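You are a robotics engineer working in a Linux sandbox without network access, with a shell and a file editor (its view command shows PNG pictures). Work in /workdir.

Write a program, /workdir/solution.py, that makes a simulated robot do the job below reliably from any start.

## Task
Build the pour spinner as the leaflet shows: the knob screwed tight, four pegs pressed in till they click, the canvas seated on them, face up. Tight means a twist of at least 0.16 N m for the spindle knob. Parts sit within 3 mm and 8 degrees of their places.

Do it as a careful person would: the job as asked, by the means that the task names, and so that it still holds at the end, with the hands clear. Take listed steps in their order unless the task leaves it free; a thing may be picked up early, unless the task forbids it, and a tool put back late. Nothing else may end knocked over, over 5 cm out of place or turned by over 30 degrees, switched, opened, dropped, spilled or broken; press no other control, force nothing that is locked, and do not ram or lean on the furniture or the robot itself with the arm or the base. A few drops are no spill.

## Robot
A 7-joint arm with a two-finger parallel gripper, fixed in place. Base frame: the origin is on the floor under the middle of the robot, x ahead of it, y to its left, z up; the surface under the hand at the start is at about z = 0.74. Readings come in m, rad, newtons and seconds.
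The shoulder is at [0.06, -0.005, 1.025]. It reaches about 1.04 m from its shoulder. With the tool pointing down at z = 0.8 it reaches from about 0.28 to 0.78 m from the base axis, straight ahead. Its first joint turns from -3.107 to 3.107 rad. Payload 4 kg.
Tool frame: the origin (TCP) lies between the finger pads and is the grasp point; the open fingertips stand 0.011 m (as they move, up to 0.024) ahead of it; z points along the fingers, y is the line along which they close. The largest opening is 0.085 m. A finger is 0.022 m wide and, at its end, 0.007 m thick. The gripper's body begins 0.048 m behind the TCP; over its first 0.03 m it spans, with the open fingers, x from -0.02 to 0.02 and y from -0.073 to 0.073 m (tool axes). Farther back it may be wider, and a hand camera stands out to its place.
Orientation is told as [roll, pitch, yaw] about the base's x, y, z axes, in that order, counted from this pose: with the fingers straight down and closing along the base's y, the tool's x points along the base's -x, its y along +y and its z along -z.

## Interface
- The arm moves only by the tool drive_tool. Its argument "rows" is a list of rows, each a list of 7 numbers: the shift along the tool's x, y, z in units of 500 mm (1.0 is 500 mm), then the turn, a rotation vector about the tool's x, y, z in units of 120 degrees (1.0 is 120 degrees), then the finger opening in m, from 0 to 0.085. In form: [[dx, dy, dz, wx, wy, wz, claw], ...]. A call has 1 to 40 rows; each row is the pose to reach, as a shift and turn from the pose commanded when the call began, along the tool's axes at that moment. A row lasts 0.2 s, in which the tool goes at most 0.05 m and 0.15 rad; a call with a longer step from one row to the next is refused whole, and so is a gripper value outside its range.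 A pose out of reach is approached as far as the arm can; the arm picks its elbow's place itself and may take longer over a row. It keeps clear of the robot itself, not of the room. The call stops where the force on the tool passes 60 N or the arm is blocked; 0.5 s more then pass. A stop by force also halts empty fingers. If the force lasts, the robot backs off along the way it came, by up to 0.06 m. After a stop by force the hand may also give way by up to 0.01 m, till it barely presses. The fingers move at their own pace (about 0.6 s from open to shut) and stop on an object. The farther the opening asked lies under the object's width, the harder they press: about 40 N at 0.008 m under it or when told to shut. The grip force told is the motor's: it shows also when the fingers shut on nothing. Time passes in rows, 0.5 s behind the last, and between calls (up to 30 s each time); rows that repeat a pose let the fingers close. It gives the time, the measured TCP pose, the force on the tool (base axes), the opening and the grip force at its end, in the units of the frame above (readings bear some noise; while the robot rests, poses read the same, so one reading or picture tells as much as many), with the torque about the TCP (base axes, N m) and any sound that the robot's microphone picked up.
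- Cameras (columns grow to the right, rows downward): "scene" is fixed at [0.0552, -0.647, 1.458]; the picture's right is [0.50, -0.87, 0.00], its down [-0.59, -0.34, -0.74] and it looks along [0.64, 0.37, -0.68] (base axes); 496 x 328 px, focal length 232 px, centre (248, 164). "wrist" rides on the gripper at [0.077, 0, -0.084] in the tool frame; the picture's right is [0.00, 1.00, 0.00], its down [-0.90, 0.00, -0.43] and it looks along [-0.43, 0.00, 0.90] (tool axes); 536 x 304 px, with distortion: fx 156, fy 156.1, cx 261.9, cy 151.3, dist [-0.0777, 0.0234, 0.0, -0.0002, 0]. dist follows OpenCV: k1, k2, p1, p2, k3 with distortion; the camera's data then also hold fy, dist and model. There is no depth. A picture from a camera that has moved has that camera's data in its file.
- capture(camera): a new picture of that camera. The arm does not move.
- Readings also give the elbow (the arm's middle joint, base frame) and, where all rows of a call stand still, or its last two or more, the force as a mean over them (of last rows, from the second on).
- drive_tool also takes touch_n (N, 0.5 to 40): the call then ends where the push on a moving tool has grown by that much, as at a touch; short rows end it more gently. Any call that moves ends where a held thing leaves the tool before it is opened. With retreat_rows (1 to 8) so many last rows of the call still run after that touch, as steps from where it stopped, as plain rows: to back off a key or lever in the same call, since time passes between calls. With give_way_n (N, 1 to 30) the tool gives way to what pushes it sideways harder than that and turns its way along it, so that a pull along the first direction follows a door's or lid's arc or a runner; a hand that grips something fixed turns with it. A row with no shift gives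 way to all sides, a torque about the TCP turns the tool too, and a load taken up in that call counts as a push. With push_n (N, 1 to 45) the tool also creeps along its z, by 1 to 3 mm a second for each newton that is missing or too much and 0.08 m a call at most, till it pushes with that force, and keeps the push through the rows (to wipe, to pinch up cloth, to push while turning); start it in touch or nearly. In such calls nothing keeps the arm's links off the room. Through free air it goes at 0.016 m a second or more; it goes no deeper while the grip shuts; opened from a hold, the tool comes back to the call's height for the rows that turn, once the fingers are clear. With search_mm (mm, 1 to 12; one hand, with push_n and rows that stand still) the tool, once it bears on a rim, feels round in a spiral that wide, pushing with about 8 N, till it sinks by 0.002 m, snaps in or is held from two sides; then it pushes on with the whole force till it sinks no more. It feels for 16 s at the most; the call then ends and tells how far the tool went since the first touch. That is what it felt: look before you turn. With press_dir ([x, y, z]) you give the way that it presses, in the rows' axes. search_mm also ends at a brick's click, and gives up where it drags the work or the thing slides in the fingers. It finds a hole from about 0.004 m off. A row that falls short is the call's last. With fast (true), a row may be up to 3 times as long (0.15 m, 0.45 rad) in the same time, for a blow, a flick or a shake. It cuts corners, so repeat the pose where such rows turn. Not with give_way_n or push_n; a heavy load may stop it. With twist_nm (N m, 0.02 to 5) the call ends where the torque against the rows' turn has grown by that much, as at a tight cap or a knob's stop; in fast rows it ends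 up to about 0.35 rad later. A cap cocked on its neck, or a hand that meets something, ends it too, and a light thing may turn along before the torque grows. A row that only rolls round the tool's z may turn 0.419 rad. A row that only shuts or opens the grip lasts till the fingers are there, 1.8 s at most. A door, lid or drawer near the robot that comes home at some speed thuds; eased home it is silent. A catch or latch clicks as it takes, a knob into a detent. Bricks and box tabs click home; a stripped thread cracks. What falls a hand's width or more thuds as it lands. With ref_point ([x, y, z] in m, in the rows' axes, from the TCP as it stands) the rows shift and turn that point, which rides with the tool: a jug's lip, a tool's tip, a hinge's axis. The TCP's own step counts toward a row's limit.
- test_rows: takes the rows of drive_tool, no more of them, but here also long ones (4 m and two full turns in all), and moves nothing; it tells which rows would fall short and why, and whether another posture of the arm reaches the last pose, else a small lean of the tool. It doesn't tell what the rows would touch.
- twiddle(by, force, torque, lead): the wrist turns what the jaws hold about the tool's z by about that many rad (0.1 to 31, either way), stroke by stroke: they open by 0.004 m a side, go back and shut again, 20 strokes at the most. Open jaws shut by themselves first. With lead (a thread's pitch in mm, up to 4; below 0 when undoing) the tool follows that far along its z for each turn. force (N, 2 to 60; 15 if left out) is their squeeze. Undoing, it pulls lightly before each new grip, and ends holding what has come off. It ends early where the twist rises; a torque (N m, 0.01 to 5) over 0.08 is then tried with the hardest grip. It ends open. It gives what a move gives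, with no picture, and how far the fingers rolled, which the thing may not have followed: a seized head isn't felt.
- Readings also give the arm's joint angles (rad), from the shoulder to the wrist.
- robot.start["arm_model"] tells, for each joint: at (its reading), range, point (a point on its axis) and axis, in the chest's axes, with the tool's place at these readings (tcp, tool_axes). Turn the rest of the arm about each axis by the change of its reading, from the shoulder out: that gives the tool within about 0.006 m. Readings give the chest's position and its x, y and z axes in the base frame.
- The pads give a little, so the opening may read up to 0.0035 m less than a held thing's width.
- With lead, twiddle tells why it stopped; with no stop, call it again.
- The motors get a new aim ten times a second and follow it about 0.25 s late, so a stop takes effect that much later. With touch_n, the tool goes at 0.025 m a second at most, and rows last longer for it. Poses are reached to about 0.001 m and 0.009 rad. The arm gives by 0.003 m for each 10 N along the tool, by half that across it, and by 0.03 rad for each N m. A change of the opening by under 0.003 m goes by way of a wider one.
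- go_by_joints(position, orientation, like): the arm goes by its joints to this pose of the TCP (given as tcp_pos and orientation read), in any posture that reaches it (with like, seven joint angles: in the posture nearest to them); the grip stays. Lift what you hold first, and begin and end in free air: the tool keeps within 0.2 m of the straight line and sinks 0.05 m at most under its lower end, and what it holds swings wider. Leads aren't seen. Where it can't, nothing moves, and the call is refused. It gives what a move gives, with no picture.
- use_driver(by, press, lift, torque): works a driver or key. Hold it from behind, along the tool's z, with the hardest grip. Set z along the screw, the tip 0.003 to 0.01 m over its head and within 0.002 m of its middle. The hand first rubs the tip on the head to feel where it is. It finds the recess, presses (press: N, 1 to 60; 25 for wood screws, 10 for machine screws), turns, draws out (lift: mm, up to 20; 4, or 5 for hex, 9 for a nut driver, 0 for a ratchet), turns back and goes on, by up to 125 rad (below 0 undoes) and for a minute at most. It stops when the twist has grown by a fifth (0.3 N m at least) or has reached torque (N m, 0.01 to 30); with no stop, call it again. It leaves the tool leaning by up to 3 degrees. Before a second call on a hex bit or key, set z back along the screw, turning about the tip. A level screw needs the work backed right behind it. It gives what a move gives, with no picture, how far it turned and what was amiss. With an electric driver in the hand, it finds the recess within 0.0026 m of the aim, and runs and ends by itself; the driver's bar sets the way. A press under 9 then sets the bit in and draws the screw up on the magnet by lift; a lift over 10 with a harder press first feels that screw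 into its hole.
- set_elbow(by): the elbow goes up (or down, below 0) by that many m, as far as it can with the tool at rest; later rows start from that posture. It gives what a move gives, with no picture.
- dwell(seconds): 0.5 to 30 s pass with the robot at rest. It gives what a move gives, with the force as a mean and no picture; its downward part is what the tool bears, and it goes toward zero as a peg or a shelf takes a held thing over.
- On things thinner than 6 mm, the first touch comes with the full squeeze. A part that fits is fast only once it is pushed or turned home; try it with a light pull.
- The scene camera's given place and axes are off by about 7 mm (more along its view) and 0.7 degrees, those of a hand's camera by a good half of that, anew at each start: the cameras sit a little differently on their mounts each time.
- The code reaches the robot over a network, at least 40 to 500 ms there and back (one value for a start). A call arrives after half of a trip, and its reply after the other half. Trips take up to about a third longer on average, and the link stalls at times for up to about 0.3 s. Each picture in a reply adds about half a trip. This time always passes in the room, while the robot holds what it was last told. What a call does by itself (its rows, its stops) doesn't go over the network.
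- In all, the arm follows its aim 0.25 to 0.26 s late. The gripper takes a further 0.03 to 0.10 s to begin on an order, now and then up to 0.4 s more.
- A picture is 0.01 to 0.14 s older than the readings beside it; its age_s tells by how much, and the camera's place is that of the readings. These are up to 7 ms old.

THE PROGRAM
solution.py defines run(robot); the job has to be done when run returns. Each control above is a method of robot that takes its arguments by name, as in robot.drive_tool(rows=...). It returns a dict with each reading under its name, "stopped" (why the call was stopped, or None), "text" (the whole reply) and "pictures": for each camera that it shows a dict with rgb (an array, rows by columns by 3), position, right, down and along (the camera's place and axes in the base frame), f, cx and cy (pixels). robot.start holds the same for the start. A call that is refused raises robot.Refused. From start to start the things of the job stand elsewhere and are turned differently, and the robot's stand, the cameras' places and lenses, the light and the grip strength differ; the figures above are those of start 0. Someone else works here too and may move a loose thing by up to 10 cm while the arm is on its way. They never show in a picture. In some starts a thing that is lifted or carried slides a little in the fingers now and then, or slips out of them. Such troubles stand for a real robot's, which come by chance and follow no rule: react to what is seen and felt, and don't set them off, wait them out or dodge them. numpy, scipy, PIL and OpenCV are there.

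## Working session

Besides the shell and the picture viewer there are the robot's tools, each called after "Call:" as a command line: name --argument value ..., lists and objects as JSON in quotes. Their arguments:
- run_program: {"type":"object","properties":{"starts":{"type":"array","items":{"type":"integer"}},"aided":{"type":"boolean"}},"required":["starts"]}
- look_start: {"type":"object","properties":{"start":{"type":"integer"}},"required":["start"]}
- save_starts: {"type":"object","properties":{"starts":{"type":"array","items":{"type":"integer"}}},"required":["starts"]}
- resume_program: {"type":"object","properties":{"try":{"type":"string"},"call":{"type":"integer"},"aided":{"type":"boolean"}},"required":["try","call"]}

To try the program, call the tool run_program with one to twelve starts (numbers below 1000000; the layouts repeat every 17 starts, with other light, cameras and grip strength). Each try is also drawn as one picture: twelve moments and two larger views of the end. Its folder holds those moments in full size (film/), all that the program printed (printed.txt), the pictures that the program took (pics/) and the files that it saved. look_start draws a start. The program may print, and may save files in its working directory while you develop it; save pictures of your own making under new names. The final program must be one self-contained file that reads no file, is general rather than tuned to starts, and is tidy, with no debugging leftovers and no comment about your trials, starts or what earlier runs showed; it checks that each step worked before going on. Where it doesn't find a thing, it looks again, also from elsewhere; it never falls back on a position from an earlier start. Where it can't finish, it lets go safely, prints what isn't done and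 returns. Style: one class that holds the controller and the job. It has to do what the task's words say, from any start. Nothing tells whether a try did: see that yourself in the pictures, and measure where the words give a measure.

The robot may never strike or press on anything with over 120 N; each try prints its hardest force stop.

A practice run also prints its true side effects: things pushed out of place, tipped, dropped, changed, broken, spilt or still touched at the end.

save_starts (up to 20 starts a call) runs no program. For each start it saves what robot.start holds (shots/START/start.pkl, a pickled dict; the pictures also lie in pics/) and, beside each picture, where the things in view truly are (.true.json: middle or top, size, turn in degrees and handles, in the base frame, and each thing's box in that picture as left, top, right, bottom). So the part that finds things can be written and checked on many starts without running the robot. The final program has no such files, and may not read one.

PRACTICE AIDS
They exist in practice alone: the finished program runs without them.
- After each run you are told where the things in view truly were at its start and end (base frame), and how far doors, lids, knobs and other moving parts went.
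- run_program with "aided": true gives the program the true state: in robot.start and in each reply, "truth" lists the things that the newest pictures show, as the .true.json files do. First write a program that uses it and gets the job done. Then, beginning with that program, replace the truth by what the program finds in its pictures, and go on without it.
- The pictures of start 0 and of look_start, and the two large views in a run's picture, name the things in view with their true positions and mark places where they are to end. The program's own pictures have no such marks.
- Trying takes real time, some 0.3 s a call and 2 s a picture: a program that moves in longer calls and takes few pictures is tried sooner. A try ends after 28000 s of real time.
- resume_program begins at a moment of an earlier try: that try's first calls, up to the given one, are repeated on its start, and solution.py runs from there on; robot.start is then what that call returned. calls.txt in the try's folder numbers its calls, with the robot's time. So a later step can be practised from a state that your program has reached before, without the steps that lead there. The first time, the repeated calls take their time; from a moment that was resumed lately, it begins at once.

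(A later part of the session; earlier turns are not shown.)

```bash
cd /workdir && cat src/g_ctrl.py
```

```text
# ---------------------------------------------------------------- the robot and its job

STACK = ("bearing", "hub", "blue arm", "orange arm", "collar", "knob")
SEATS = {"bearing": 0.030, "hub": 0.041, "blue arm": 0.055, "orange arm": 0.055, "collar": 0.069, "knob": 0.0795}
PEGS = ("peg 1", "peg 2", "peg 3", "peg 4")
SPINDLE_TIP, ARM_TOP, PIN, CANVAS_SEAT, REST_TOP = 0.090, 0.069, 0.009, 0.105, 0.04
THREAD_MM, KNOB_TORQUE = 1.25, 0.24
# Places to look from: ahead of and left of the tray, height, twist, lean and its bearing.
SURVEY = ((-0.10, 0.22, 0.21, 2.2, 0.3, -1.57), (-0.05, 0.15, 0.20, 1.2, 0.3, 3.14),
          (-0.22, 0.38, 0.22, 0, 0, 0), (-0.02, 0.38, 0.23, 0, 0.55, 0), (-0.02, 0.15, 0.23, 0, 0.5, 0),
          (-0.22, 0.12, 0.22, -0.5, 0, 0), (-0.08, -0.02, 0.21, -1.6, 0.25, 1.57),
          (-0.22, -0.12, 0.22, -0.6, 0, 0), (-0.04, -0.12, 0.23, 0, 0.45, 0),
          (-0.06, -0.27, 0.23, 0, 0.5, -0.5), (-0.24, -0.29, 0.22, -0.2, 0.1, -1.57))


class SpinnerBuilder:
    """Drives the arm and builds the spinner. A step that cannot be done raises RuntimeError."""

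    def __init__(self, robot):
        self.robot = robot
        self.clicks = 0
        self.note(robot.start)
        self.aim = self.tool.copy()
        self.claw = OPEN
        chest = frame(robot.start["chest position"], np.array(robot.start["chest axes"]).T)
        joints = np.array(robot.start["arm_model"]["point"])
        self.shoulder = carry(chest, [*joints[0, :2], joints[1, 2]])
        self.mount = np.eye(4)
        self.grey = None
        self.things = {}
        self.last_seen = {}
        self.held = None
        self.done = []
        self.clouds = {}

    # ------------------------------------------------------------ moving

    def note(self, reply):
        self.reply = reply
        axes = Rotation.from_euler("xyz", reply["orientation"]).as_matrix() @ np.diag([-1.0, 1.0, -1.0])
        self.tool = frame(reply["tcp_pos"], axes)
        self.width = reply["grip_width"]
        self.roll = reply["joint angles"][6]
        self.clicks += any(sound in str(reply.get("heard")) for sound in ("snap", "click"))
        return reply

    def rows(self, poses):
        moves = [inverse(self.aim) @ pose for pose in poses]
        return [[*(move[:3, 3] / 0.5).tolist(), *(rotvec_of(move) / np.radians(120)).tolist(), self.claw]
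                for move in moves]

    def drive(self, poses, **options):
        """Follows the poses; True if the last one was reached without a stop."""
        for first in range(0, len(poses), 20):
            leg = poses[first:first + 20]
            reply = self.note(self.robot.drive_tool(rows=self.rows(leg), **options))
            if "row's line" in (reply["stopped"] or ""):
                way = unit((leg[-1] - self.aim)[:3, 3])
                self.aim = shifted(self.aim, way * (way @ (self.tool - self.aim)[:3, 3]))
                return False
            if reply["stopped"] or length((self.tool - leg[-1])[:3, 3]) > 0.012:
                self.aim = self.tool.copy()
                return False
            self.aim = leg[-1]
            if length(reply["ft_force"]) < 3:
                self.aim = between(self.aim, self.tool, 0.5)
        return True

    def move(self, goal, pace=0.045, **options):
        return self.drive(steps(self.aim, goal, pace), **options)

    def settle(self, goal, point=(0, 0, 0), tolerance=0.0006, pace=0.045):
        """Moves until a point that rides with the tool is truly where the goal has it."""
        for _ in range(4):
            self.move(goal, pace)
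            miss = carry(self.tool, point) - carry(goal, point)
            if length(miss * (1, 1, 0.5)) < tolerance:
                break

    def touch(self, goal, force):
        """Moves gently toward the goal; True if something was met on the way."""
        return not self.move(goal, 0.01, touch_n=force)

    def set_claw(self, opening):
        self.claw = float(np.clip(opening, 0, OPEN))
        self.drive([self.aim])

    def within_reach(self, tool):
        """The pose, drawn toward the shoulder as far as the arm needs."""
        inward = unit((self.shoulder - backed(tool, WRIST_TO_TCP)[:3, 3]) * (1, 1, 0))
        for _ in range(60):
            if posture(self.shoulder, tool)[0] < FULL_STRETCH - 0.004:
                break
            tool = shifted(tool, 0.005 * inward)
        return tool

    def room(self, tool, opening, ignore=(), load=None, cap=0.03):
        """The least gap between the hand, with what it holds, and the things and table."""
        key = round(opening, 3)
        if key not in self.clouds:
            self.clouds[key] = hand_cloud(key)
        pads, rest = (carry(tool, points) for points in self.clouds[key])
        cloud = np.r_[pads, rest] if load is None else np.r_[pads, rest, carry(tool, load)]
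        gap = min(cap, rest[:, 2].min() - TABLE)
        for name, thing in self.things.items():
            if name not in ignore:
                local = carry(inverse(thing.pose), cloud)
                near = local[np.abs(local).max(1) < thing.body.size + cap]
                gap = min(gap, distance_to(thing.body, near).min(initial=cap))
        return gap

    def route(self, goal, level, inward, long_way):
        """Up to a level, across (drawn toward the robot by `inward`) and down to the goal."""
        ends = [self.within_reach(shifted(pose, (level - pose[2, 3]) * UP
                                          + inward * unit((self.shoulder - pose[:3, 3]) * (1, 1, 0))))
                for pose in (self.aim, goal)]
        legs = [(self.aim, ends[0], False), (*ends, long_way), (ends[1], goal, False)]
        return [pose for a, b, way in legs if np.abs(a - b).max() > 1e-4 for pose in steps(a, b, 0.04, way)]

    def fly(self, goal, opening=None):
        """Goes to a pose in free air by the lowest route that keeps clear of everything."""
        load = None if self.held is None else carry(self.held.pose, self.held.thing.body.points[::3])
        if opening is not None and self.held is None:
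            self.claw = opening
        width = max(self.claw, self.width)
        wanted = min(0.02, 0.9 * self.room(self.aim, width, load=load), 0.9 * self.room(goal, width, load=load))
        rolls = [np.unwrap([self.roll] + [posture(self.shoulder, pose)[2] for pose in steps(self.aim, goal, 0.1, way)])
                 for way in (False, True)]
        long_way = abs(rolls[1][-1]) < abs(rolls[0][-1]) - 1
        lowest, best = max(self.aim[2, 3], goal[2, 3]), (-np.inf, [])
        for rise, inward in ((0, 0), (0.03, 0), (0.06, 0), (0.1, 0), (0.06, 0.08), (0.15, 0), (0.15, 0.1), (0.22, 0.15)):
            poses = self.route(goal, lowest + rise, inward, long_way)
            gap = min((self.room(pose, width, load=load) for pose in poses), default=np.inf)
            best = max(best, (gap, poses), key=lambda entry: entry[0])
            if gap >= wanted:
                break
        if not self.drive(best[1]):
            self.check_hold()
            self.move(self.within_reach(shifted(self.aim, max(0.0, TABLE + 0.27 - self.aim[2, 3]) * UP)))
            self.by_joints(self.within_reach(shifted(goal, max(0.0, TABLE + 0.27 - goal[2, 3]) * UP)))
            if not self.move(goal):
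                raise RuntimeError("the arm could not get to its next place")
        self.check_hold()

    def by_joints(self, goal):
        angles = Rotation.from_matrix(goal[:3, :3] @ np.diag([-1.0, 1.0, -1.0])).as_euler("xyz")
        try:
            self.note(self.robot.go_by_joints(position=goal[:3, 3].tolist(), orientation=angles.tolist()))
        except self.robot.Refused as refusal:
            raise RuntimeError("the arm could not change its posture") from refusal
        self.aim = self.tool.copy()

    # ------------------------------------------------------------ looking

    def look(self):
        picture = self.robot.capture(camera="wrist")["pictures"]["wrist"]
        return mounted(make_view(picture, self.tool, self.width), self.mount)

    def view_pose(self, point, distance, aside=0.0):
        """A tool pose that has the point in the open part of the picture."""
        outward = bearing_of(point - self.shoulder)
        options = [frame(point - axes @ (0.03, 0, distance), axes) for axes in
                   (hand(outward + aside + twist, lean, outward) for lean in np.arange(0, 1.05, 0.15)
                    for twist in (0, -0.7, 0.7))]
        return min(options, key=lambda tool: min(strain(self.shoulder, tool), 50) + tilt_of(-tool)
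                   + 20 * above(self.room(tool, OPEN), 0.025, 0))

    def sweep(self):
        """Pictures of the whole work area."""
        tray, side, views = self.things["tray"].pose[:3, 3], np.sign(self.roll), []
        for ahead, left, height, twist, lean, toward in SURVEY:
            axes = hand(twist * side, lean, toward * side) if abs(twist) > 0.4 else hand(twist, lean, toward)
            self.fly(self.within_reach(frame(tray + (ahead, left, height), axes)), OPEN)
            views.append(self.look())
        return views

    def work_area(self):
        x, y = self.things["tray"].pose[:2, 3]
        return x - 0.38, x + 0.36, y - 0.54, y + 0.62

    def survey(self):
        """Finds the tray, calibrates the hand's camera on the table's specks and finds everything else."""
        views = [make_view(self.robot.start["pictures"]["wrist"], self.tool, self.width)]
        for y in (0.0, -0.35, 0.3, None):
            tray = find_tray(views[-1:], (0.25, 1.0, -0.8, 0.6))
            if tray is not None or y is None:
                break
            self.fly(frame((0.5, y, TABLE + 0.28), hand(0, 0.3, 0)), OPEN)
            views.append(self.look())
        if tray is None:
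            raise RuntimeError("the spinner's base is nowhere to be seen")
        self.things["tray"] = Record(body=SHAPES["tray"], pose=tray)
        views += self.sweep()
        area = self.work_area()
        for search in (14, 3):
            tracks = speck_tracks(views, area, tray[:3, 3], search)
            if len(tracks) >= 30:
                self.mount = solve_mount(views, tracks)
                views = [mounted(view, self.mount) for view in views]
        self.things["tray"].pose = fit(nearest_views(views, tray[:3, 3], 7), SHAPES["tray"], tray,
                                       (0.01, 0.01, 0, 0, 0, 0), reaches=(8, 6, 4, 2, 1.5, 1.5)).pose
        level = overhead(views, area, TABLE, 0.01)
        self.grey = np.median(level.colour[level.cover > 0.2], 0)
        leaflet = find_leaflet(views, tray[:3, 3])
        if leaflet is not None:
            self.things["leaflet"] = Record(body=slab(0.33, 0.44, 0.15), pose=leaflet @ frame((0, 0, -0.143)))
        for index, pose in enumerate(find_bottles(views, area, self.grey)):
            self.things[f"bottle {index}"] = Record(body=SHAPES["bottle"], pose=pose)
        for names in [("canvas",), ("rack",)] + [(name,) for name in STACK] + [PEGS]:
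            for name, thing in zip(names, self.spot(names[0], views, area, len(names))):
                self.things[name] = thing
        if "canvas" in self.things:
            canvas = self.things["canvas"].pose
            rest = upright(canvas[:3, 3] - REST_TOP * UP, wrap(bearing_of(canvas[:3, 0]), np.pi / 2))
            self.things["rest"] = Record(body=SHAPES["rest"], pose=rest)

    def floors(self, kind):
        """What a thing may be lying on: each floor's height, and the thing within whose bounds it is."""
        if kind == "canvas":
            return [(REST_TOP, None)] + [(CANVAS_SEAT + 0.005, "tray")] * (PEGS[-1] in self.done)
        floors = [(0.0, None), (TRAY_FLOOR, "tray")]
        if self.last_seen:
            floors += [(SEATS.get(kind, ARM_TOP - 0.005), "tray"), (0.016, "rack"), (REST_TOP + 0.016, "canvas")]
            floors += [(ARM_TOP, "tray")] * ("blue arm" in self.done)
        return [(height, base) for height, base in floors if base is None or base in self.things]

    def spot(self, name, views, area, count=1):
        """What the pictures show of one kind of thing within an area, on places that nothing else takes up."""
        kind = "peg" if name in PEGS else name
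        tray = self.things["tray"].pose[:3, 3]
        others = [thing for other, thing in self.things.items() if other != name]
        found = []
        for (height, base), look in product(self.floors(kind), [LOOKS[kind]] + [LOOKS["lying peg"]] * (kind == "peg")):
            part = area
            if base is not None:
                x, y = self.things[base].pose[:2, 3]
                part = max(area[0], x - 0.14), min(area[1], x + 0.14), max(area[2], y - 0.14), min(area[3], y + 0.14)
            if min(part[1] - part[0], part[3] - part[2]) < 0.03:
                continue

            def allowed(grid):
                free = (np.linalg.norm((grid - tray)[..., :2], axis=2) < TRAY_RADIUS) == (base == "tray")
                if base in ("rack", "canvas"):
                    below = carry(inverse(self.things[base].pose), grid) * (1, 1, 0) + 0.01 * UP
                    free &= distance_to(self.things[base].body, below) < 0
                for thing in others if height <= TRAY_FLOOR or kind == "peg" else ():
                    local = carry(inverse(thing.pose), grid)
                    near = np.abs(local).max(2) < thing.body.size + 0.01
                    free[near] &= distance_to(thing.body, local[near]) > 0.003
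                return free

            found += [thing for thing in candidates(views, look, part, TABLE + height, self.grey, count + 2, allowed)
                      if thing.score > look.least]
        apart = []
        for thing in sorted(found, key=lambda thing: -thing.score):
            if all(length(middle_of(thing) - middle_of(other)) > 0.02 for other in apart):
                apart.append(thing)
        return [self.in_rack(thing, views) for thing in apart[:count]]

    def in_rack(self, thing, views):
        """Measures anew a peg that stands in the rack, whose holes hold it above the table."""
        rack = self.things.get("rack")
        if rack is not None and thing.look is LOOKS["peg"]:
            foot = np.array([*thing.pose[:2, 3], TABLE + 0.016 - PIN])
            if distance_to(rack.body, carry(inverse(rack.pose), foot)) < 0:
                thing.pose = fit(nearest_views(views, foot, 5) or views, thing.body, upright(foot),
                                 (0.003, 0.003, 0, 0, 0, 0)).pose
        return thing

    def search(self, name):
        """Looks for a thing around where it was last seen, then from elsewhere, then everywhere."""
        if name in self.things:
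            self.last_seen[name] = self.things.pop(name).pose[:3, 3]
        views = []
        if name in self.last_seen:
            x, y = self.last_seen[name][:2]
            for aside in (0.0, 1.5, -1.5):
                self.fly(self.view_pose(np.array([x, y, TABLE]), 0.2, aside), OPEN)
                views.append(self.look())
                for thing in self.spot(name, views, (x - 0.22, x + 0.22, y - 0.22, y + 0.22)) * (len(views) > 1):
                    self.things[name] = thing
                    return
        for thing in self.spot(name, views + self.sweep(), self.work_area()):
            self.things[name] = thing
            return
        raise RuntimeError(f"the {name} is nowhere to be seen")

    def confirm(self, name, view):
        """Corrects a thing's place from a near picture; False if it is not where it was thought to be."""
        thing = self.things[name]
        others = [(other.body, other.pose) for key, other in self.things.items()
                  if key != name and length((other.pose - thing.pose)[:3, 3]) < 0.15]
        result = fit([view], thing.body, thing.pose, (0.003, 0.003, 0, 0, 0, 0.05 * (len(thing.look.yaws) > 1)), others)
        there = (result.support > 0.33 and result.seen > 25
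                 and face_tint([view], thing.look, result.pose, self.grey) > 0.3)
        if there:
            thing.pose = result.pose
        return there

    def find_spindle(self, view):
        """Measures the tray anew, which may have been pushed; returns the foot of its spindle."""
        tray = self.things["tray"]
        result = fit([view], tray.body, tray.pose, (0.002, 0.002, 0, 0, 0, 0), reaches=(3, 2, 1.5, 1.5))
        if result.support < 0.35:
            x, y = tray.pose[:2, 3]
            result.pose = find_tray([view], (x - 0.28, x + 0.28, y - 0.28, y + 0.28))
        if result.pose is not None:
            shift = (result.pose - tray.pose)[:3, 3]
            for name in ["tray"] + self.done:
                self.things[name].pose = shifted(self.things[name].pose, shift)
        return tray.pose[:3, 3]
```

```bash
cd /workdir && cat src/h_job.py
```

```text
    def find_rotor(self, view):
        """Measures how the arms are turned on the spindle, and moves the seated pegs along."""
        arms = [name for name in ("blue arm", "orange arm") if name in self.done]
        last = self.things["blue arm"].pose
        guesses = [upright(last[:3, 3], bearing_of(last[:3, 0]) + yaw) for yaw in np.radians(range(-90, 90, 2))]
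        tints = np.array([sum(face_tint([view], LOOKS[name], guess @ upright((0, 0, 0), index * np.pi / 2), self.grey)
                              for index, name in enumerate(arms)) for guess in guesses])
        near_best = np.flatnonzero(tints >= 0.9 * tints.max())
        start = guesses[int(np.median(near_best))] if tints[45] < 0.9 * tints.max() else guesses[45]
        others = [(self.things[name].body, self.things[name].pose) for name in self.done[4:]]
        if self.held is not None:
            others.append((self.held.thing.body, self.tool @ self.held.pose))
        result = fit([view], SHAPES["rotor" if len(arms) == 2 else "blue arm"], start,
                     (0.0002, 0.0002, 0.0005, 0.015, 0.015, 0.08), others, (6, 4, 3, 2, 1.5, 1.5))
        if result.support > 0.3:
            for name in self.done[2:]:
                self.things[name].pose = result.pose @ inverse(last) @ self.things[name].pose
        return result.support > 0.3

    # ------------------------------------------------------------ handling

    def check_hold(self):
        """Notices that the held thing has left the fingers."""
        if self.held is not None and self.width < self.held.width - 0.007:
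            held, self.held = self.held, None
            self.last_seen[held.name] = (self.tool @ held.pose)[:3, 3]
            raise RuntimeError(f"the {held.name} slipped out of the fingers")

    def check_in_hand(self, view):
        """Measures how the held thing sits in the fingers."""
        held = self.held
        pivot = carry(inverse(held.pose), (0, 0, tip_ahead(held.width) - 0.008))
        result = fit([view], held.thing.body, self.tool @ held.pose, (0.003, 0.0005, 0.001, 0.005, 0.02, 0.005),
                     reaches=(6, 4, 3, 2, 1.5, 1.5), about=pivot, axes=self.tool[:3, :3])
        if result.support > 0.3:
            held.pose = inverse(self.tool) @ result.pose

    def best_place(self, in_hand, width, places, rise):
        """Of the (cost, pose) places for a thing held like this, the easiest: its cost and pose."""
        rated = []
        for cost, place in places:
            tool = place @ inverse(in_hand)
            rated.append((cost + strain(self.shoulder, tool) + strain(self.shoulder, shifted(tool, rise * UP)), place))
        for cost, place in sorted(rated, key=lambda entry: entry[0]):
            if cost == np.inf:
                break
            if self.room(place @ inverse(in_hand), width + 0.01, ("tray",) + STACK[:2], cap=0.01) > 0.0005:
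                return cost, place
        return np.inf, None

    def choose_grip(self, name, places, rise):
        """The easiest grip with room around it, and whether it also serves to set the thing in its place."""
        thing, rated = self.things[name], []
        for grip in grips_for(thing):
            grip.poses = (grip.tool, grip.entry, backed(grip.entry, 0.03), backed(grip.entry, 0.06),
                          shifted(grip.tool, 0.035 * UP))
            grip.cost += max(strain(self.shoulder, grip.poses[k]) for k in (0, 3, 4))
            rated += [grip] if grip.cost < np.inf else []
        direct, indirect, tried = (np.inf, None), (np.inf, None), 0
        for grip in sorted(rated, key=lambda grip: grip.cost):
            if grip.cost > min(direct[0], indirect[0] + 6) or tried > 60:
                break
            gap = np.inf
            for pose in grip.poses:
                gap = min(gap, self.room(pose, grip.opening, (name,), cap=0.012)) if gap > 0.0005 else gap
            if gap > 0.0005:
                tried += 1
                cost = grip.cost + 2 * above(gap, 0.008, 0.001)
                onward = self.best_place(inverse(grip.tool) @ grip.carried @ thing.pose, grip.width, places, rise)[0]
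                onward += np.inf if name == "knob" and tilt_of(-grip.tool) > 0.02 or grip.askew else 0
                direct = min(direct, (cost + onward, grip), key=lambda entry: entry[0])
                indirect = min(indirect, (cost, grip), key=lambda entry: entry[0])
        if indirect[1] is None:
            raise RuntimeError(f"there is no room to take the {name}")
        return direct[1] or indirect[1], direct[1] is not None

    def pick(self, name, places, rise):
        """Takes a thing up so that it can go to one of the places, setting it down between if need be."""
        for _ in range(8):
            if name not in self.things:
                self.search(name)
            thing = self.things[name]
            planned = thing.pose
            grip, direct = self.choose_grip(name, places, rise)
            if name == "canvas":
                self.fly(self.view_pose(carry(planned, (-0.02, 0.02, 0.016)), 0.11), OPEN)
            else:
                self.fly(backed(grip.entry, 0.06), grip.opening)
            view = self.look()
            if not self.confirm(name, view):
                x, y = planned[:2, 3]
                nearby = self.spot(name, [view], (x - 0.2, x + 0.2, y - 0.2, y + 0.2))
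                if nearby:
                    self.things[name] = nearby[0]
                else:
                    self.search(name)
            elif self.grasp(name, grip, thing.pose @ inverse(planned)):
                if direct:
                    return
                self.put_down()
        raise RuntimeError(f"the {name} could not be taken up")

    def grasp(self, name, grip, correction):
        """Closes the fingers on a thing and lifts it; False if it was not between them."""
        thing, entry, tool = self.things[name], correction @ grip.entry, correction @ grip.tool
        if name == "canvas":
            self.fly(backed(entry, 0.05), grip.opening)
        self.settle(backed(entry, 0.025))
        if not self.touch(entry, 4) or length((self.tool - entry)[:3, 3]) < 0.002:
            self.settle(tool, tolerance=0.001, pace=0.01)
            self.set_claw(0)
            if abs(self.width - grip.width) < 0.005:
                in_hand = inverse(self.tool) @ correction @ grip.carried @ inverse(correction) @ thing.pose
                if name != "canvas":
                    long_axis = in_hand[:3, 2 if name in PEGS else 0]
                    if len(thing.look.yaws) > 1:
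                        in_hand = turned(in_hand, swing(long_axis, unit(long_axis * (1, 0, 1))))
                    in_hand[1, 3] = 0
                self.held = Record(name=name, thing=self.things.pop(name), pose=in_hand, width=self.width)
                over_spindle = length((thing.pose - self.things["tray"].pose)[:2, 3]) < 0.01
                lift = max(0.04, (TABLE + SPINDLE_TIP + 0.01 - thing.pose[2, 3]) * over_spindle)
                self.move(shifted(self.aim, lift * UP), 0.02)
                self.check_hold()
                return True
            self.set_claw(grip.opening)
            self.move(entry, 0.01)
        self.move(backed(self.aim, 0.05), 0.02)
        return False

    def let_go(self, pose):
        """Opens the fingers on a thing that now rests at the pose, and draws back."""
        held, self.held = self.held, None
        held.thing.pose, held.thing.floor = pose, pose[2, 3]
        self.things[held.name] = held.thing
        self.set_claw(held.width + (0.02 if held.name == "canvas" else 0.012))
        self.move(self.within_reach(backed(self.aim, 0.05)), 0.02)

    def put_down(self):
        """Sets the held thing on a free spot of the table where it is easy to take again."""
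        held, tray = self.held, self.things["tray"].pose[:3, 3]
        spots = []
        for spot in level_grid((tray[0] - 0.27, tray[0] - 0.04, tray[1] - 0.1, tray[1] + 0.45), TABLE, 0.03).reshape(-1, 3):
            outward = bearing_of(spot - self.shoulder)
            for yaw in (outward + np.pi, outward):
                pose = held.thing.look.pose(spot, yaw)
                if not held.name.endswith("arm"):
                    spins = [pose @ upright((0, 0, 0), spin) for spin in np.arange(72) * np.pi / 36]
                    pose = min(spins, key=lambda spun: strain(self.shoulder, spun @ inverse(held.pose))
                               + 5 * abs((spun @ inverse(held.pose))[2, 1]) + (spun @ inverse(held.pose))[2, 2])
                points = carry(pose, held.thing.body.points[::4])
                gap = min(distance_to(thing.body, carry(inverse(thing.pose), points)).min() for thing in self.things.values())
                spots.append((8 * above(gap, 0.07, 0.01) + length(spot - tray) + 3 * (yaw == outward), pose))
        place = self.best_place(held.pose, held.width, spots, 0.04)[1]
        if place is None:
            raise RuntimeError(f"there is no free spot to set the {held.name} down")
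        tool = place @ inverse(held.pose)
        self.fly(shifted(tool, 0.02 * UP))
        self.touch(shifted(tool, -0.006 * UP), 3)
        self.check_hold()
        self.let_go(place)
        held.thing.floor = TABLE

    # ------------------------------------------------------------ the job

    def seats(self, name):
        """The (cost, pose) places that a part may take on the spindle."""
        tray = self.things["tray"].pose
        spot = tray[:3, 3] + SEATS[name] * UP
        if name == "orange arm":
            yaw = bearing_of(self.things["blue arm"].pose[:3, 0])
            return [(0, upright(spot, yaw + way * np.pi / 2)) for way in (-1, 1)]
        yaws = np.arange(24) * np.pi / 12
        return [(3 * abs(np.cos(yaw)) * (name == "blue arm"), upright(spot, yaw)) for yaw in yaws]

    def thread_on(self, name):
        """Lowers the held part over the spindle until it meets its seat; returns that seat."""
        held, rise = self.held, SPINDLE_TIP - SEATS[name]
        seat = self.best_place(held.pose, held.width, self.seats(name), rise + 0.015)[1]
        if seat is None:
            raise RuntimeError(f"the {name} cannot reach the spindle")
        nudges = [(0, 0), (0, 0), (2.5, 0), (-2.5, 0), (0, 2.5), (0, -2.5), (5, 0), (-5, 0)]
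        for attempt, nudge in enumerate(nudges):
            if attempt < 2:
                self.fly(shifted(seat, (rise + 0.015) * UP) @ inverse(held.pose))
                view = self.look()
                self.check_in_hand(view)
                self.find_spindle(view)
                if name == "orange arm":
                    self.find_rotor(view)
                seat = min((place for _, place in self.seats(name)),
                           key=lambda place: length(rotvec_of(inverse(place) @ seat)))
            tool = seat @ inverse(held.pose)
            tool = shifted(tool, (nudge[0] * np.cross(tool[:3, 1], -UP) + nudge[1] * tool[:3, 1]) / 1000)
            self.settle(shifted(tool, (rise + 0.005) * UP), held.pose[:3, 3])
            self.touch(shifted(tool, -0.004 * UP), 5)
            self.check_hold()
            depth = TABLE + SPINDLE_TIP - (self.tool @ held.pose)[2, 3]
            if depth > (0.0017 if name == "knob" else 0.007):
                return seat
            self.move(shifted(tool, (rise + 0.005) * UP), 0.02)
        raise RuntimeError(f"the {name} did not go onto the spindle")

    def height_on_spindle(self, name, view):
        """How far a part on the spindle stands above its seat; None if it is not to be seen there."""
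        thing = self.things[name]
        start = frame(self.things["tray"].pose[:3, 3] + SEATS[name] * UP, thing.pose[:3, :3])
        spins = 0.08 * name.endswith("arm")
        fits = [fit([view], thing.body, shifted(start, z * UP), (0.0003, 0.0003, 0.003, 0, 0, spins),
                    [(SHAPES["tray"], self.things["tray"].pose)]) for z in (0, 0.007, 0.014)]
        best = max(fits, key=lambda result: result.support)
        if best.support < 0.3 or face_tint([view], thing.look, best.pose, self.grey) < 0.25:
            return None
        thing.pose = best.pose
        return best.pose[2, 3] - start[2, 3]

    def stack(self, name):
        """Takes one part and seats it on the spindle."""
        self.pick(name, self.seats(name), SPINDLE_TIP - SEATS[name] + 0.015)
        seat = self.thread_on(name)
        if name == "knob":
            self.tighten(seat)
        else:
            self.work_down(seat)
            self.let_go(seat)
        self.fly(self.view_pose(seat[:3, 3], 0.085), OPEN)
        view = self.look()
        self.find_spindle(view)
        height = self.height_on_spindle(name, view)
        if height is None or height > 0.005:
            raise RuntimeError(f"the {name} is not down on the spindle")

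    def work_down(self, seat):
        """Wriggles a part that has caught on its way down the spindle."""
        held = self.held
        for twist in (0, 0.03, -0.03, 0.06, -0.06):
            high = (self.tool @ held.pose)[2, 3] - seat[2, 3]
            if high < 0.003:
                return
            tool = turned(seat, twist * UP) @ inverse(held.pose)
            self.move(shifted(tool, (high + 0.002) * UP), 0.01)
            self.settle(shifted(tool, (high + 0.002) * UP), held.pose[:3, 3])
            self.touch(shifted(tool, -0.004 * UP), 6)
            self.check_hold()

    def tighten(self, seat):
        """Screws the knob down until the twist rises to its torque."""
        held, self.held = self.held, None
        held.thing.pose = seat
        self.things["knob"] = held.thing
        turned_by = 0.0
        for _ in range(6):
            reply = self.note(self.robot.twiddle(by=25, force=15, torque=KNOB_TORQUE, lead=THREAD_MM))
            self.aim, self.claw = self.tool.copy(), self.width
            turned_by += reply["fingers rolled"]
            if "torque asked for" in (reply["stopped"] or ""):
                break
        else:
            raise RuntimeError("the knob did not come tight")
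        self.set_claw(0.06)
        self.move(self.within_reach(shifted(self.aim, 0.04 * UP)), 0.02)

    def holes(self):
        """The (cost, pose) places for a peg in the arms' empty holes."""
        rotor, places = self.things["blue arm"].pose, []
        seated = [self.things[name].pose[:3, 3] for name in self.done if name in PEGS]
        for angle in np.arange(4) * np.pi / 2:
            hole = carry(rotor, PEG_RADIUS * heading(angle) + (0.014 - PIN) * UP)
            if all(length(hole - peg) > 0.03 for peg in seated):
                places += [(0, upright(hole, yaw)) for yaw in np.arange(18) * np.pi / 9]
        return places

    def press_peg(self, name):
        """Takes one peg and presses it into an empty hole until it clicks."""
        self.pick(name, self.holes(), PIN + 0.015)
        held = self.held
        seat = self.best_place(held.pose, held.width, self.holes(), PIN + 0.015)[1]
        if seat is None:
            raise RuntimeError(f"the {name} cannot reach a hole")
        for nudge in ((0, 0), (0, 0), (1.5, 0), (-1.5, 0), (0, 1.5), (0, -1.5), (3, 0), (-3, 0)):
            self.fly(shifted(seat, (PIN + 0.012) * UP) @ inverse(held.pose))
            view = self.look()
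            self.check_in_hand(view)
            self.find_spindle(view)
            self.find_rotor(view)
            hole = min((place[:3, 3] for _, place in self.holes()), key=lambda spot: length(spot - seat[:3, 3]))
            seat = frame(hole, seat[:3, :3])
            tool = seat @ inverse(held.pose)
            tool = shifted(tool, (nudge[0] * np.cross(tool[:3, 1], -UP) + nudge[1] * tool[:3, 1]) / 1000)
            self.settle(shifted(tool, (PIN + 0.003) * UP), held.pose[:3, 3], 0.0004)
            clicks = self.clicks
            self.touch(shifted(tool, -0.008 * UP), 2)
            while self.clicks == clicks and self.reply["ft_force"][2] < 19 and self.aim[2, 3] > tool[2, 3] - 0.03:
                self.move(shifted(self.aim, -0.002 * UP), 0.002)
                self.check_hold()
                if self.reply["stopped"] or self.tool[2, 3] < tool[2, 3] - 0.012:
                    break
            if self.clicks > clicks:
                self.move(tool, 0.01)
                self.let_go(seat)
                return
        raise RuntimeError(f"the {name} did not go into its hole")

    def canvas_seats(self):
        """The (cost, pose) places of the canvas: its diagonals lie along the arms."""
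        centre = self.things["tray"].pose[:3, 3] + CANVAS_SEAT * UP
        yaw = bearing_of(self.things["blue arm"].pose[:3, 0]) + np.pi / 4
        return [(0, upright(centre, yaw + k * np.pi / 2)) for k in range(4)]

    def lay_canvas(self, name):
        """Takes the canvas by a corner and lowers its frame over the pegs."""
        if name not in self.things or self.things[name].pose[2, 3] < TABLE + ARM_TOP:
            self.fly(self.view_pose(self.things["tray"].pose[:3, 3] + ARM_TOP * UP, 0.1), OPEN)
            view = self.look()
            self.find_spindle(view)
            self.find_rotor(view)
        self.pick(name, self.canvas_seats(), 0.03)
        held = self.held
        seat = self.best_place(held.pose, held.width, self.canvas_seats(), 0.03)[1]
        if seat is None:
            raise RuntimeError("the canvas cannot reach the pegs")
        tool = seat @ inverse(held.pose)
        self.fly(shifted(tool, 0.03 * UP))
        self.look()
        self.settle(shifted(tool, 0.015 * UP), held.pose[:3, 3])
        self.touch(tool, 3)
        self.check_hold()
        self.let_go(seat)
        if not self.canvas_seated(seat):
            raise RuntimeError("the canvas is not down on the pegs")

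    def canvas_seated(self, seat):
        """Looks whether the canvas lies level, in the middle and at the height of the pegs' flanges."""
        canvas = self.things["canvas"]
        self.fly(self.view_pose(carry(seat, 0.016 * UP), 0.1), OPEN)
        view = self.look()
        fits = [fit([view], canvas.body, shifted(seat, z * UP), (0.005, 0.005, 0.005, 0.05, 0.05, 0.05),
                    reaches=(12, 8, 5, 3, 2, 1.5, 1.5)) for z in (0, 0.008)]
        best = max(fits, key=lambda result: result.support)
        canvas.pose = best.pose
        off = (best.pose - seat)[:3, 3]
        return best.support > 0.5 and length(off[:2]) < 0.003 and abs(off[2]) < 0.003 and tilt_of(best.pose) < 0.03

    def assemble(self):
        """Fits the parts in the leaflet's order, trying each several times."""
        steps_left = [(name, self.stack) for name in STACK] + [(name, self.press_peg) for name in PEGS]
        for name, step in (steps_left + [("canvas", self.lay_canvas)])[len(self.done):]:
            for attempt in range(5):
                try:
                    if self.held is not None:
                        self.put_down()
                    step(name)
                    self.done.append(name)
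                    break
                except RuntimeError as trouble:
                    print(f"{trouble}; trying again")
            else:
                raise RuntimeError(f"the {name} could not be fitted")

    def build(self):
        try:
            self.survey()
            self.assemble()
        except RuntimeError as trouble:
            print(trouble)
        self.move(self.within_reach(shifted(self.aim, 0.08 * UP)))


def run(robot):
    SpinnerBuilder(robot).build()
```

```bash
cd /workdir && cat src/d_calib.py src/e_find.py src/f_plan.py
```

```text
# ---------------------------------------------------------------- calibration

def speck_tracks(views, area, tray, search, cell=0.0015, half=7):
    """Follows the table's paint specks through the pictures: rows of speck, view, pixel."""
    grid = level_grid(area, TABLE, cell)
    off_tray = np.linalg.norm(grid - tray, axis=2) > TRAY_RADIUS + 0.02
    tints, sharpness, salience = [], [], []
    for view in views:
        flat, sharp = lay_flat(view, grid)
        light = np.log(flat + 10)
        tint = light[..., ::2] - light[..., 1:2]
        blob = np.linalg.norm(cv2.GaussianBlur(tint, (0, 0), 1.5) - cv2.GaussianBlur(tint, (0, 0), 5), axis=2)
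        tints.append(np.dstack([tint, light[..., 1] / 2]))
        sharpness.append(cv2.erode(sharp, np.ones((2 * half + 3,) * 2, np.uint8)) * off_tray * 0.002 / cell)
        salience.append(blob * (blob == cv2.dilate(blob, np.ones((11, 11), np.uint8))))
    sharpness, span = np.array(sharpness), half + search
    best = sharpness.argmax(0)
    score = np.take_along_axis(np.array(salience), best[None], 0)[0] * ((sharpness > 0.4).sum(0) >= 3)
    score[:span] = score[-span:] = score[:, :span] = score[:, -span:] = 0
    rows = []
    for speck, (i, j) in enumerate(peaks(score, 160, half, 0.06)):
        patch = tints[best[i, j]][i - half:i + half + 1, j - half:j + half + 1]
        track = []
        for k in np.flatnonzero(sharpness[:, i, j] > 0.4):
            fits = cv2.matchTemplate(tints[k][i - span:i + span + 1, j - span:j + span + 1],
                                     patch, cv2.TM_CCOEFF_NORMED)
            a, b = np.unravel_index(fits.argmax(), fits.shape)
            if fits[a, b] > 0.85 and 0 < min(a, b) and max(a, b) < 2 * search:
                fine = [(low - high) / (2 * (low - 2 * fits[a, b] + high) - 1e-9) for low, high in
                        ((fits[a - 1, b], fits[a + 1, b]), (fits[a, b - 1], fits[a, b + 1]))]
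                spot = grid[i, j] + cell * np.array([a - search + fine[0], b - search + fine[1], 0])
                track.append((speck, k, *project(views[k], spot), sharpness[k, i, j]))
        rows += track if len(track) >= 3 else []
    return np.array(rows).reshape(-1, 5)


def solve_mount(views, tracks):
    """The camera mount's correction that makes all sightings of each speck agree."""
    speck, seen_in, sharp = tracks[:, 0].astype(int), tracks[:, 1].astype(int), tracks[:, 4]
    lens = np.diag([*views[0].focal, 1.0])
    lens[:2, 2] = views[0].centre
    flat = cv2.undistortPointsIter(tracks[:, None, 2:4].copy(), lens, views[0].dist, None, None, (3, 30, 1e-9))
    rays = np.c_[flat[:, 0], np.ones(len(tracks))]
    told = np.array([view.told for view in views])[seen_in]
    slack = np.array([0.005, 0.005, 0.006, 0.01, 0.01, 0.01, 0.001])

    def mount(x):
        return frame(x[:3] * slack[:3], turn(x[3:6] * slack[3:6]))

    def misses(x):
        cameras = told @ mount(x)
        ways, eyes = np.einsum("nij,nj->ni", cameras[:, :3, :3], rays), cameras[:, :3, 3]
        hits = (eyes + ways * ((TABLE + x[6] * slack[6] - eyes[:, 2]) / ways[:, 2])[:, None])[:, :2]
        mass = weight * sharp ** 2
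        mean = np.stack([np.bincount(speck, mass * h) for h in hits.T], 1)[speck]
        return (hits - mean / np.bincount(speck, mass)[speck, None]) * sharp[:, None] / 0.0005

    x, weight = np.zeros(7), np.ones(len(tracks))
    for scale in (16, 8, 4, 2, 1.5, 1.5):
        x = least_squares(lambda x: np.r_[(misses(x) * np.sqrt(weight)[:, None]).ravel(), x], x, max_nfev=4).x
        miss = np.linalg.norm(misses(x), axis=1)
        weight = 1 / (1 + (miss / scale) ** 2) ** 2
    return mount(x)


# ---------------------------------------------------------------- finding things

def ring_of(radius, z):
    return np.array([radius * heading(a) + z * UP for a in np.arange(12) * np.pi / 6])


def row_of(xs, ys, z):
    return np.array([[x, y, z] for x in xs for y in ys])


def lying(position, yaw):
    """A peg on its side, its middle over `position` and its nub toward `yaw`."""
    axes = turn(yaw * UP) @ turn([0, np.radians(83.7), 0])
    return frame(position + 0.007 * UP - 0.0275 * heading(yaw), axes)


def peg_profile():
    half = [(0, 0.0038), (0.009, 0.0038), (0.009, 0.008), (0.036, 0.008), (0.045, 0.012),
            (0.045, 0.0048), (0.055, 0.0036)]
    path = [(z - 0.0275, r, 0.01) for z, r in half + [(z, -r) for z, r in half[::-1]] + half[:1]]
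    return shape(lines=list(zip(path, path[1:])), pitch=0.0015)


def look_of(name, level, face, tint, least, yaws=(0.0,), drawn=None, pose=upright, beside=None):
    """How a thing shows: the height of its clearest edges, spots on its top and their tint,
    the least score that counts, the turns to try, and spots beside it that are darker."""
    return Record(name=name, level=level, face=face, tint=tint, least=least, yaws=yaws,
                  drawn=drawn or SHAPES[name], pose=pose, beside=beside)


HALF_TURN = np.arange(45) * np.pi / 45
ARM_FACE = row_of((-0.06, -0.04, -0.02, 0.02, 0.04, 0.06), (-0.004, 0.004), 0.014)
PEG_AXIS = np.outer((0.014, 0.02, 0.026, 0.032, 0.038), UP)
LOOKS = {
    "bearing": look_of("bearing", 0.011, ring_of(0.0117, 0.011), "red", 0.38),
    "hub": look_of("hub", 0.014, ring_of(0.017, 0.014), "black", 0.45),
    "blue arm": look_of("blue arm", 0.014, ARM_FACE, "blue", 0.5, HALF_TURN),
    "orange arm": look_of("orange arm", 0.014, ARM_FACE, "orange", 0.5, HALF_TURN),
    "collar": look_of("collar", 0.010, ring_of(0.009, 0.010), "brass", 0.42),
    "knob": look_of("knob", 0.012, ring_of(0.009, 0.0175), "black", 0.48),
    "peg": look_of("peg", 0.045, ring_of(0.0085, 0.045), "white", 0.38),
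    "lying peg": look_of("peg", 0.010, PEG_AXIS, "white", 0.28, np.arange(30) * np.pi / 15, peg_profile(),
                         lying, np.r_[PEG_AXIS[:4] + (0, 0.013, 0), PEG_AXIS[:4] - (0, 0.013, 0)]),
    "canvas": look_of("canvas", 0.016, row_of((-0.05, 0, 0.05), (-0.05, 0, 0.05), 0.016), "white", 0.55,
                      HALF_TURN[:23]),
    "rack": look_of("rack", 0.016, row_of((-0.09, -0.05, 0, 0.05, 0.09), (-0.008, 0.008), 0.016), "wood", 0.45,
                    HALF_TURN),
}


def above(value, low, high):
    return np.clip((value - low) / (high - low), 0, 1)


def tint_match(colour, tint):
    """How well colours (as multiples of the bare table's) fit a tint, from 0 to 1."""
    r, g, b = np.moveaxis(np.log(np.maximum(colour, 0) + 0.04), -1, 0)
    vivid = np.maximum(np.maximum(r, g), b) - np.minimum(np.minimum(r, g), b)
    if tint == "red":
        return above(r - g, 0.08, 0.3) * above(g - b, 0.7, 0.35)
    if tint == "black":
        return above(g, -0.25, -0.65) * above(vivid, 0.7, 0.4)
    if tint == "blue":
        return above(b - r, 0.35, 0.7) * above(g - r, 0.1, 0.3)
    if tint == "orange":
        return above(r - g, 0.2, 0.42) * above(r - b, 0.45, 0.8)
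    if tint == "brass":
        return above(g - b, 0.15, 0.45) * above(r - g, 0.65, 0.4) * above(r - g, -0.15, 0)
    if tint == "wood":
        return above(r - b, 0.15, 0.35) * above(r - g, 0.5, 0.3)
    if tint == "vivid":
        return above(vivid, 0.7, 1.1)
    return above(vivid, 0.45, 0.25) * above(g, -1.3, -0.7)


def colours_at(views, points):
    pixels = [project(view, points) for view in views]
    return np.vstack([sample(view.rgb, p)[sample(view.clear, p) > 0.99] for view, p in zip(views, pixels)])


def face_tint(views, look, pose, grey):
    """How well the thing's top has its colour in the pictures that show it."""
    colours = colours_at(views, carry(pose, look.face))
    if len(colours) < 3:
        return 0.0
    tint = float(tint_match(colours / grey, look.tint).mean())
    if look.beside is not None:
        beside = colours_at(views, carry(pose, look.beside))
        tint *= above(np.log((colours.mean() + 9) / (beside.mean() + 9)), 0.02, 0.15) if len(beside) else 0
    return tint


def nearest_views(views, point, count):
    """The pictures that show a point from nearest."""
    showing = [view for view in views if sample(view.clear, project(view, point[None]))[0] > 0.99]
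    return sorted(showing, key=lambda view: length(view.eye - point))[:count]


def mean_over(level, image, points):
    """For every place on a level, the image's mean at these points around it."""
    spots = np.round(points[:, :2] / level.cell).astype(int)
    half = np.abs(spots).max()
    padded = cv2.copyMakeBorder(image, half, half, half, half, cv2.BORDER_REPLICATE)
    return sum(padded[i:i + image.shape[0], j:j + image.shape[1]] for i, j in spots + half) / len(spots)


def candidates(views, look, area, floor, grey, count, allowed=None):
    """Things of one look that stand on a floor within an area, fitted and rated, the best first."""
    level = overhead(views, area, floor + look.level)
    tinted = tint_match(level.colour / grey, look.tint).astype(np.float32)
    light = np.log(level.colour[..., 1] + 9)
    best, best_yaw = np.zeros(tinted.shape), np.zeros(tinted.shape)
    for yaw in look.yaws:
        pose = look.pose(np.zeros(3), yaw)
        colour = mean_over(level, tinted, carry(pose, look.face))
        if look.beside is not None:
            colour *= above(mean_over(level, light, carry(pose, look.face))
                            - mean_over(level, light, carry(pose, look.beside)), 0.02, 0.15)
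        score = match(level, look.drawn, look.level, yaw) * (0.15 + 0.85 * colour)
        best_yaw[score > best] = yaw
        best = np.maximum(best, score)
    if allowed is not None:
        best *= allowed(level.grid)
    found = []
    for spot in peaks(best, count, 8, 0.12):
        showing = nearest_views(views, level.grid[spot], 5) or views
        start = look.pose(np.array([*level.grid[spot][:2], floor]), best_yaw[spot])
        result = fit(showing, SHAPES[look.name], start, (0.003, 0.003, 0, 0, 0, 0.1 * (len(look.yaws) > 1)),
                     reaches=(2.5, 2, 1.5))
        score = np.sqrt(result.support * best[spot] * face_tint(showing, look, result.pose, grey))
        found.append(Record(body=SHAPES[look.name], look=look, pose=result.pose, floor=floor, score=score))
    return sorted(found, key=lambda thing: -thing.score)


def find_tray(views, area):
    level = overhead(views, area, TABLE + TRAY_RIM, 0.005)
    for spot in peaks(match(level, SHAPES["tray"], TRAY_RIM), 1, 1, 0.55):
        start = upright([*level.grid[spot][:2], TABLE])
        return fit(views, SHAPES["tray"], start, (0.01, 0.01, 0, 0, 0, 0)).pose
    return None


def find_leaflet(views, tray):
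    """The leaflet that leans behind the tray, found by its long lower edge."""
    x, y = tray[:2]
    level = overhead(views, (x + TRAY_RADIUS, x + 0.34, y - 0.45, y + 0.45), TABLE + 0.004, 0.003)
    foot = shape(lines=[((0, -0.21, 0), (0, 0.21, 0))], pitch=0.003)
    found = []
    for yaw in np.arange(-0.2, 0.21, 0.0125):
        score = match(level, foot, 0, yaw)
        found += [(score[spot], yaw, level.grid[spot]) for spot in peaks(score, 1, 1, 0.25)]
    fits = []
    for _, yaw, middle in sorted(found, key=lambda entry: -entry[0])[:2]:
        for aside in np.arange(-0.03, 0.031, 0.01):
            start = upright(middle, yaw) @ frame((0, aside, 0), turn([0, LEAFLET_LEAN - np.pi / 2, 0]))
            fits.append(fit(nearest_views(views, middle, 4) or views, SHAPES["leaflet"],
                            start @ frame((0.1565, 0, -0.004)), (0.01, 0.01, 0, 0, 0, 0.03), reaches=(4, 3, 2)))
    return max(fits, key=lambda result: result.support).pose if fits else None


def find_bottles(views, area, grey):
    """The paint bottles: vivid patches wider than any part, each standing at its patch's near end."""
    level = overhead(views, area, TABLE + 0.01, 0.004)
    vivid = ((tint_match(level.colour / grey, "vivid") > 0.5) & (level.cover > 0.1)).astype(np.uint8)
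    wide = cv2.erode(vivid, cv2.getStructuringElement(cv2.MORPH_ELLIPSE, (9, 9)), borderValue=0)
    count, labels = cv2.connectedComponents(wide)
    feet = [min(level.grid[labels == label], key=lambda p: length(p[:2])) for label in range(1, count)]
    return [upright([*foot[:2] + 0.01 * unit(foot[:2]), TABLE]) for foot in feet]


# ---------------------------------------------------------------- reach, room and grips

UPPER_ARM, FOREARM, WRIST_TO_TCP, FULL_STRETCH = 0.4208, 0.3143, 0.3095, 0.730
CORNER_DEPTH = 0.021  # any deeper, the lower finger would meet the peg under that corner


def hand_cloud(width):
    """Points on the hand (tool frame): the pads, and all the rest with camera and wrist."""
    tip = tip_ahead(width)
    pad = np.array([[x, width / 2 + y, tip - z] for x in np.linspace(-0.011, 0.011, 5)
                    for y in (0, 0.007) for z in (0, 0.005, 0.01, 0.016, 0.023, 0.03, 0.037)])
    camera = corners((0.035, -0.03, -0.125), (0.097, 0.03, -0.075))
    rest = [(piece[i] + piece[j]) / 2 for piece in hand_pieces(width)[1:4] + [camera * (1, 1, 1)]
            for i in range(len(piece)) for j in range(i % 2, i + 1, 2)]
    rest += [point for z, radius in ((-0.075, 0.038), (-0.11, 0.042), (-0.15, 0.046), (-0.2, 0.048),
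                                     (-0.26, 0.05), (-0.31, 0.06)) for point in ring_of(radius, z)]
    rest = np.unique(np.round(np.r_[rest, np.array(rest) * (1, -1, 1)] / 0.003), axis=0) * 0.003
    return np.r_[pad, pad * (1, -1, 1)], rest


def posture(shoulder, tool):
    """With the elbow up: the stretch from shoulder to wrist, the wrist's bend and the hand's roll."""
    span = tool[:3, 3] - WRIST_TO_TCP * tool[:3, 2] - shoulder
    stretch, along = length(span), unit(span)
    across = unit(np.cross(UP, along))
    cosine = np.clip((UPPER_ARM ** 2 + stretch ** 2 - FOREARM ** 2) / (2 * UPPER_ARM * stretch), -1, 1)
    forearm = unit(span - UPPER_ARM * (cosine * along + np.sqrt(1 - cosine ** 2) * np.cross(along, across)))
    hinge = unit(np.cross(forearm, tool[:3, 2]))
    hinge = hinge if hinge @ across > -0.5 else -hinge
    roll = np.arctan2(np.cross(hinge, tool[:3, 1]) @ tool[:3, 2], -hinge @ tool[:3, 1])
    return stretch, float(np.arccos(np.clip(forearm @ tool[:3, 2], -1, 1))), float(roll)


def strain(shoulder, tool):
    """How awkward a pose is for the arm: 0 at ease, infinite out of reach."""
    stretch, bend, roll = posture(shoulder, tool)
    if not 0.26 < stretch < FULL_STRETCH or bend > 2.0 or abs(roll) > 2.75:
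        return np.inf
    return float(above(stretch, 0.70, 0.74) + above(stretch, 0.34, 0.24) + above(bend, 0.35, 0)
                 + above(bend, 1.8, 2.1) + 0.06 * roll ** 2 + above(abs(roll), 2.2, 2.9))


def between(start, goal, share, long_way=False):
    """The pose part of the way from start to goal, with lean and twist blended apart."""
    leans = [swing(-UP, pose[:3, 2]) for pose in (start, goal)]
    first, last = (bearing_of(turn(-lean) @ pose[:3, 0]) for lean, pose in zip(leans, (start, goal)))
    twist = wrap(last - first)
    twist -= 2 * np.pi * np.sign(twist) * long_way
    return frame(start[:3, 3] + share * (goal - start)[:3, 3],
                 turn(leans[0] + share * (leans[1] - leans[0])) @ hand(first + share * twist))


def steps(start, goal, pace=0.045, long_way=False):
    """Poses from start to goal, each within one row of the one before."""
    probes = [between(start, goal, share, long_way) for share in np.linspace(0, 1, 9)]
    angle = 8 * max(length(rotvec_of(inverse(a) @ b)) for a, b in zip(probes, probes[1:]))
    count = int(max(length((goal - start)[:3, 3]) / pace, angle / 0.135)) + 1
    return [between(start, goal, (k + 1) / count, long_way) for k in range(count)]


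def backed(tool, by):
    return shifted(tool, -by * tool[:3, 2])


def grip_at(point, axes, on_pad, width, spare, floor, cost):
    """A grip that has `point` at a spot on the pads (across, from the tip), clear of the floor."""
    tool = frame(point - axes @ (on_pad[0], 0, tip_ahead(width) - on_pad[1]), axes)
    tips = [(x, way * (w / 2 + y), tip_ahead(w)) for x in (-0.011, 0.011) for way in (-1, 1)
            for y in (0, 0.007) for w in (width, width + 2 * spare)]
    rise = max(0.0, floor + 0.0015 - carry(tool, tips)[:, 2].min())
    tool = shifted(tool, rise * UP)
    return Record(entry=tool, tool=tool, width=width, opening=width + 2 * spare, askew=abs(axes[2, 1]) > 0.05,
                  carried=np.eye(4), cost=cost + 120 * max(0.0, 0.008 - spare))


def corner_grip(canvas, slant, side, slope, tipping):
    """A pinch on the canvas's corner at (-x, +y), from a bearing `slant` right of its x axis.

    Low over the table the hand enters at a `slope`; its lower finger then tips the canvas up about
    the far edge of its rest until it lies parallel with the pads. `carried` is that motion.
    """
    ahead, across, edge = heading(-slant), side * heading(-slant - np.pi / 2), np.array([1.0, 0, 0])
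    tip = np.array([-0.075, 0.075, 0.008]) + CORNER_DEPTH * heading(-np.pi / 4)
    level = frame(tip - tip_ahead(0.016) * ahead, np.array([across, np.cross(ahead, across), ahead]).T)
    opening = (0.016 + 0.023 * np.sin(slope)) / np.cos(slope) + (0.009 if slope else 0.014)
    under = (opening - 0.016) / 2 - (0.004 if slope else 0.007)
    entry = shifted(level, under * UP + (tip_ahead(0.016) - tip_ahead(opening)) * ahead)
    entry = turned(entry, slope * edge, np.array([0, 0.075, 0]))
    tipped = canvas @ turned(np.eye(4), tipping * edge, np.array([0, -0.03, 0]))
    pushed = frame((0.003 if slope else 0.001) * ahead)
    return Record(entry=canvas @ entry, tool=tipped @ level, width=0.013, opening=opening, askew=False,
                  carried=tipped @ pushed @ inverse(canvas),
                  cost=5 * tipping + slope + 2 * abs(slant - np.pi / 4))


def grips_for(thing):
    """The ways to take a thing that suit its shape, each with a cost; not yet checked for room."""
    name, pose, floor = thing.look.name, thing.pose, thing.floor
    leans, twists = np.radians([0, 8, 16, 24, 32, 40, -8, -16, -24]), np.arange(24) * np.pi / 12
    if name == "canvas":
        for slant, side in product(np.radians([30, 38, 45, 52, 60]), (1, -1)):
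            for corner in np.arange(4) * np.pi / 2:
                yield corner_grip(pose @ upright((0, 0, 0), corner), slant, side, 0, 0)
            for slope, tipping in product(np.radians([25, 30, 35, 45]), np.radians([12, 16, 20, 24, 28])):
                near_left = pose @ upright((0, 0, 0), -np.pi / 2 * round(bearing_of(pose[:3, 0]) / (np.pi / 2)))
                yield corner_grip(near_left, slant, side, slope, tipping)
    elif name.endswith("arm"):
        for way, spare in product((0, np.pi), (0.008, 0.004)):
            twist = bearing_of(pose[:3, 0]) + way
            for offset, lean, roll in product((0.028, 0.045, -0.028, -0.045), leans, (0, -0.2, 0.2)):
                axes = turn(roll * heading(twist)) @ hand(twist, lean, twist)
                point = pose[:3, 3] - (offset + 0.012 * np.sign(offset) * abs(lean)) * heading(twist)
                yield grip_at(point, axes, (0, 0), 0.022, spare, floor,
                              1.5 * abs(lean) + 15 * abs(roll) + 0.7 * (offset < 0) + 0.8 * (abs(offset) > 0.03))
    elif thing.look is LOOKS["lying peg"]:
        for way, lean, roll, spare in product((0, np.pi), np.radians(range(-40, 51, 10)), (0, -0.25, 0.25),
                                              (0.008, 0.004)):
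            twist = bearing_of(pose[:3, 2]) + way
            axes = turn(roll * heading(twist)) @ hand(twist, lean, twist)
            toward_pin = -axes[:, 2] @ pose[:3, 2]
            along = 0.022 - 0.016 * max(0.0, toward_pin) if toward_pin > 0 else 0.021 - 0.008 * toward_pin
            yield grip_at(carry(pose, along * UP) - 0.004 * UP, axes, (-0.011 * np.sin(lean), 0), 0.016, spare,
                          floor, 2 * abs(roll) + 2 * abs(toward_pin - 0.7))
    elif name == "peg":
        for twist, lean, spare in product(twists, np.r_[leans, 0.84, 0.96], (0.008, 0.004)):
            yield grip_at(carry(pose, 0.0445 * UP), hand(twist, lean, twist), (0, 0.011), 0.024, spare, floor,
                          1.5 * abs(lean))
    else:
        width = 2 * max(wall[2] for wall in thing.body.walls)
        for twist, lean, spare in product(twists, leans, (0.009, 0.004)):
            yield grip_at(pose[:3, 3], hand(twist, lean, twist), (-0.011 * np.sin(lean), 0), width, spare, floor,
                          1.5 * abs(lean))
```

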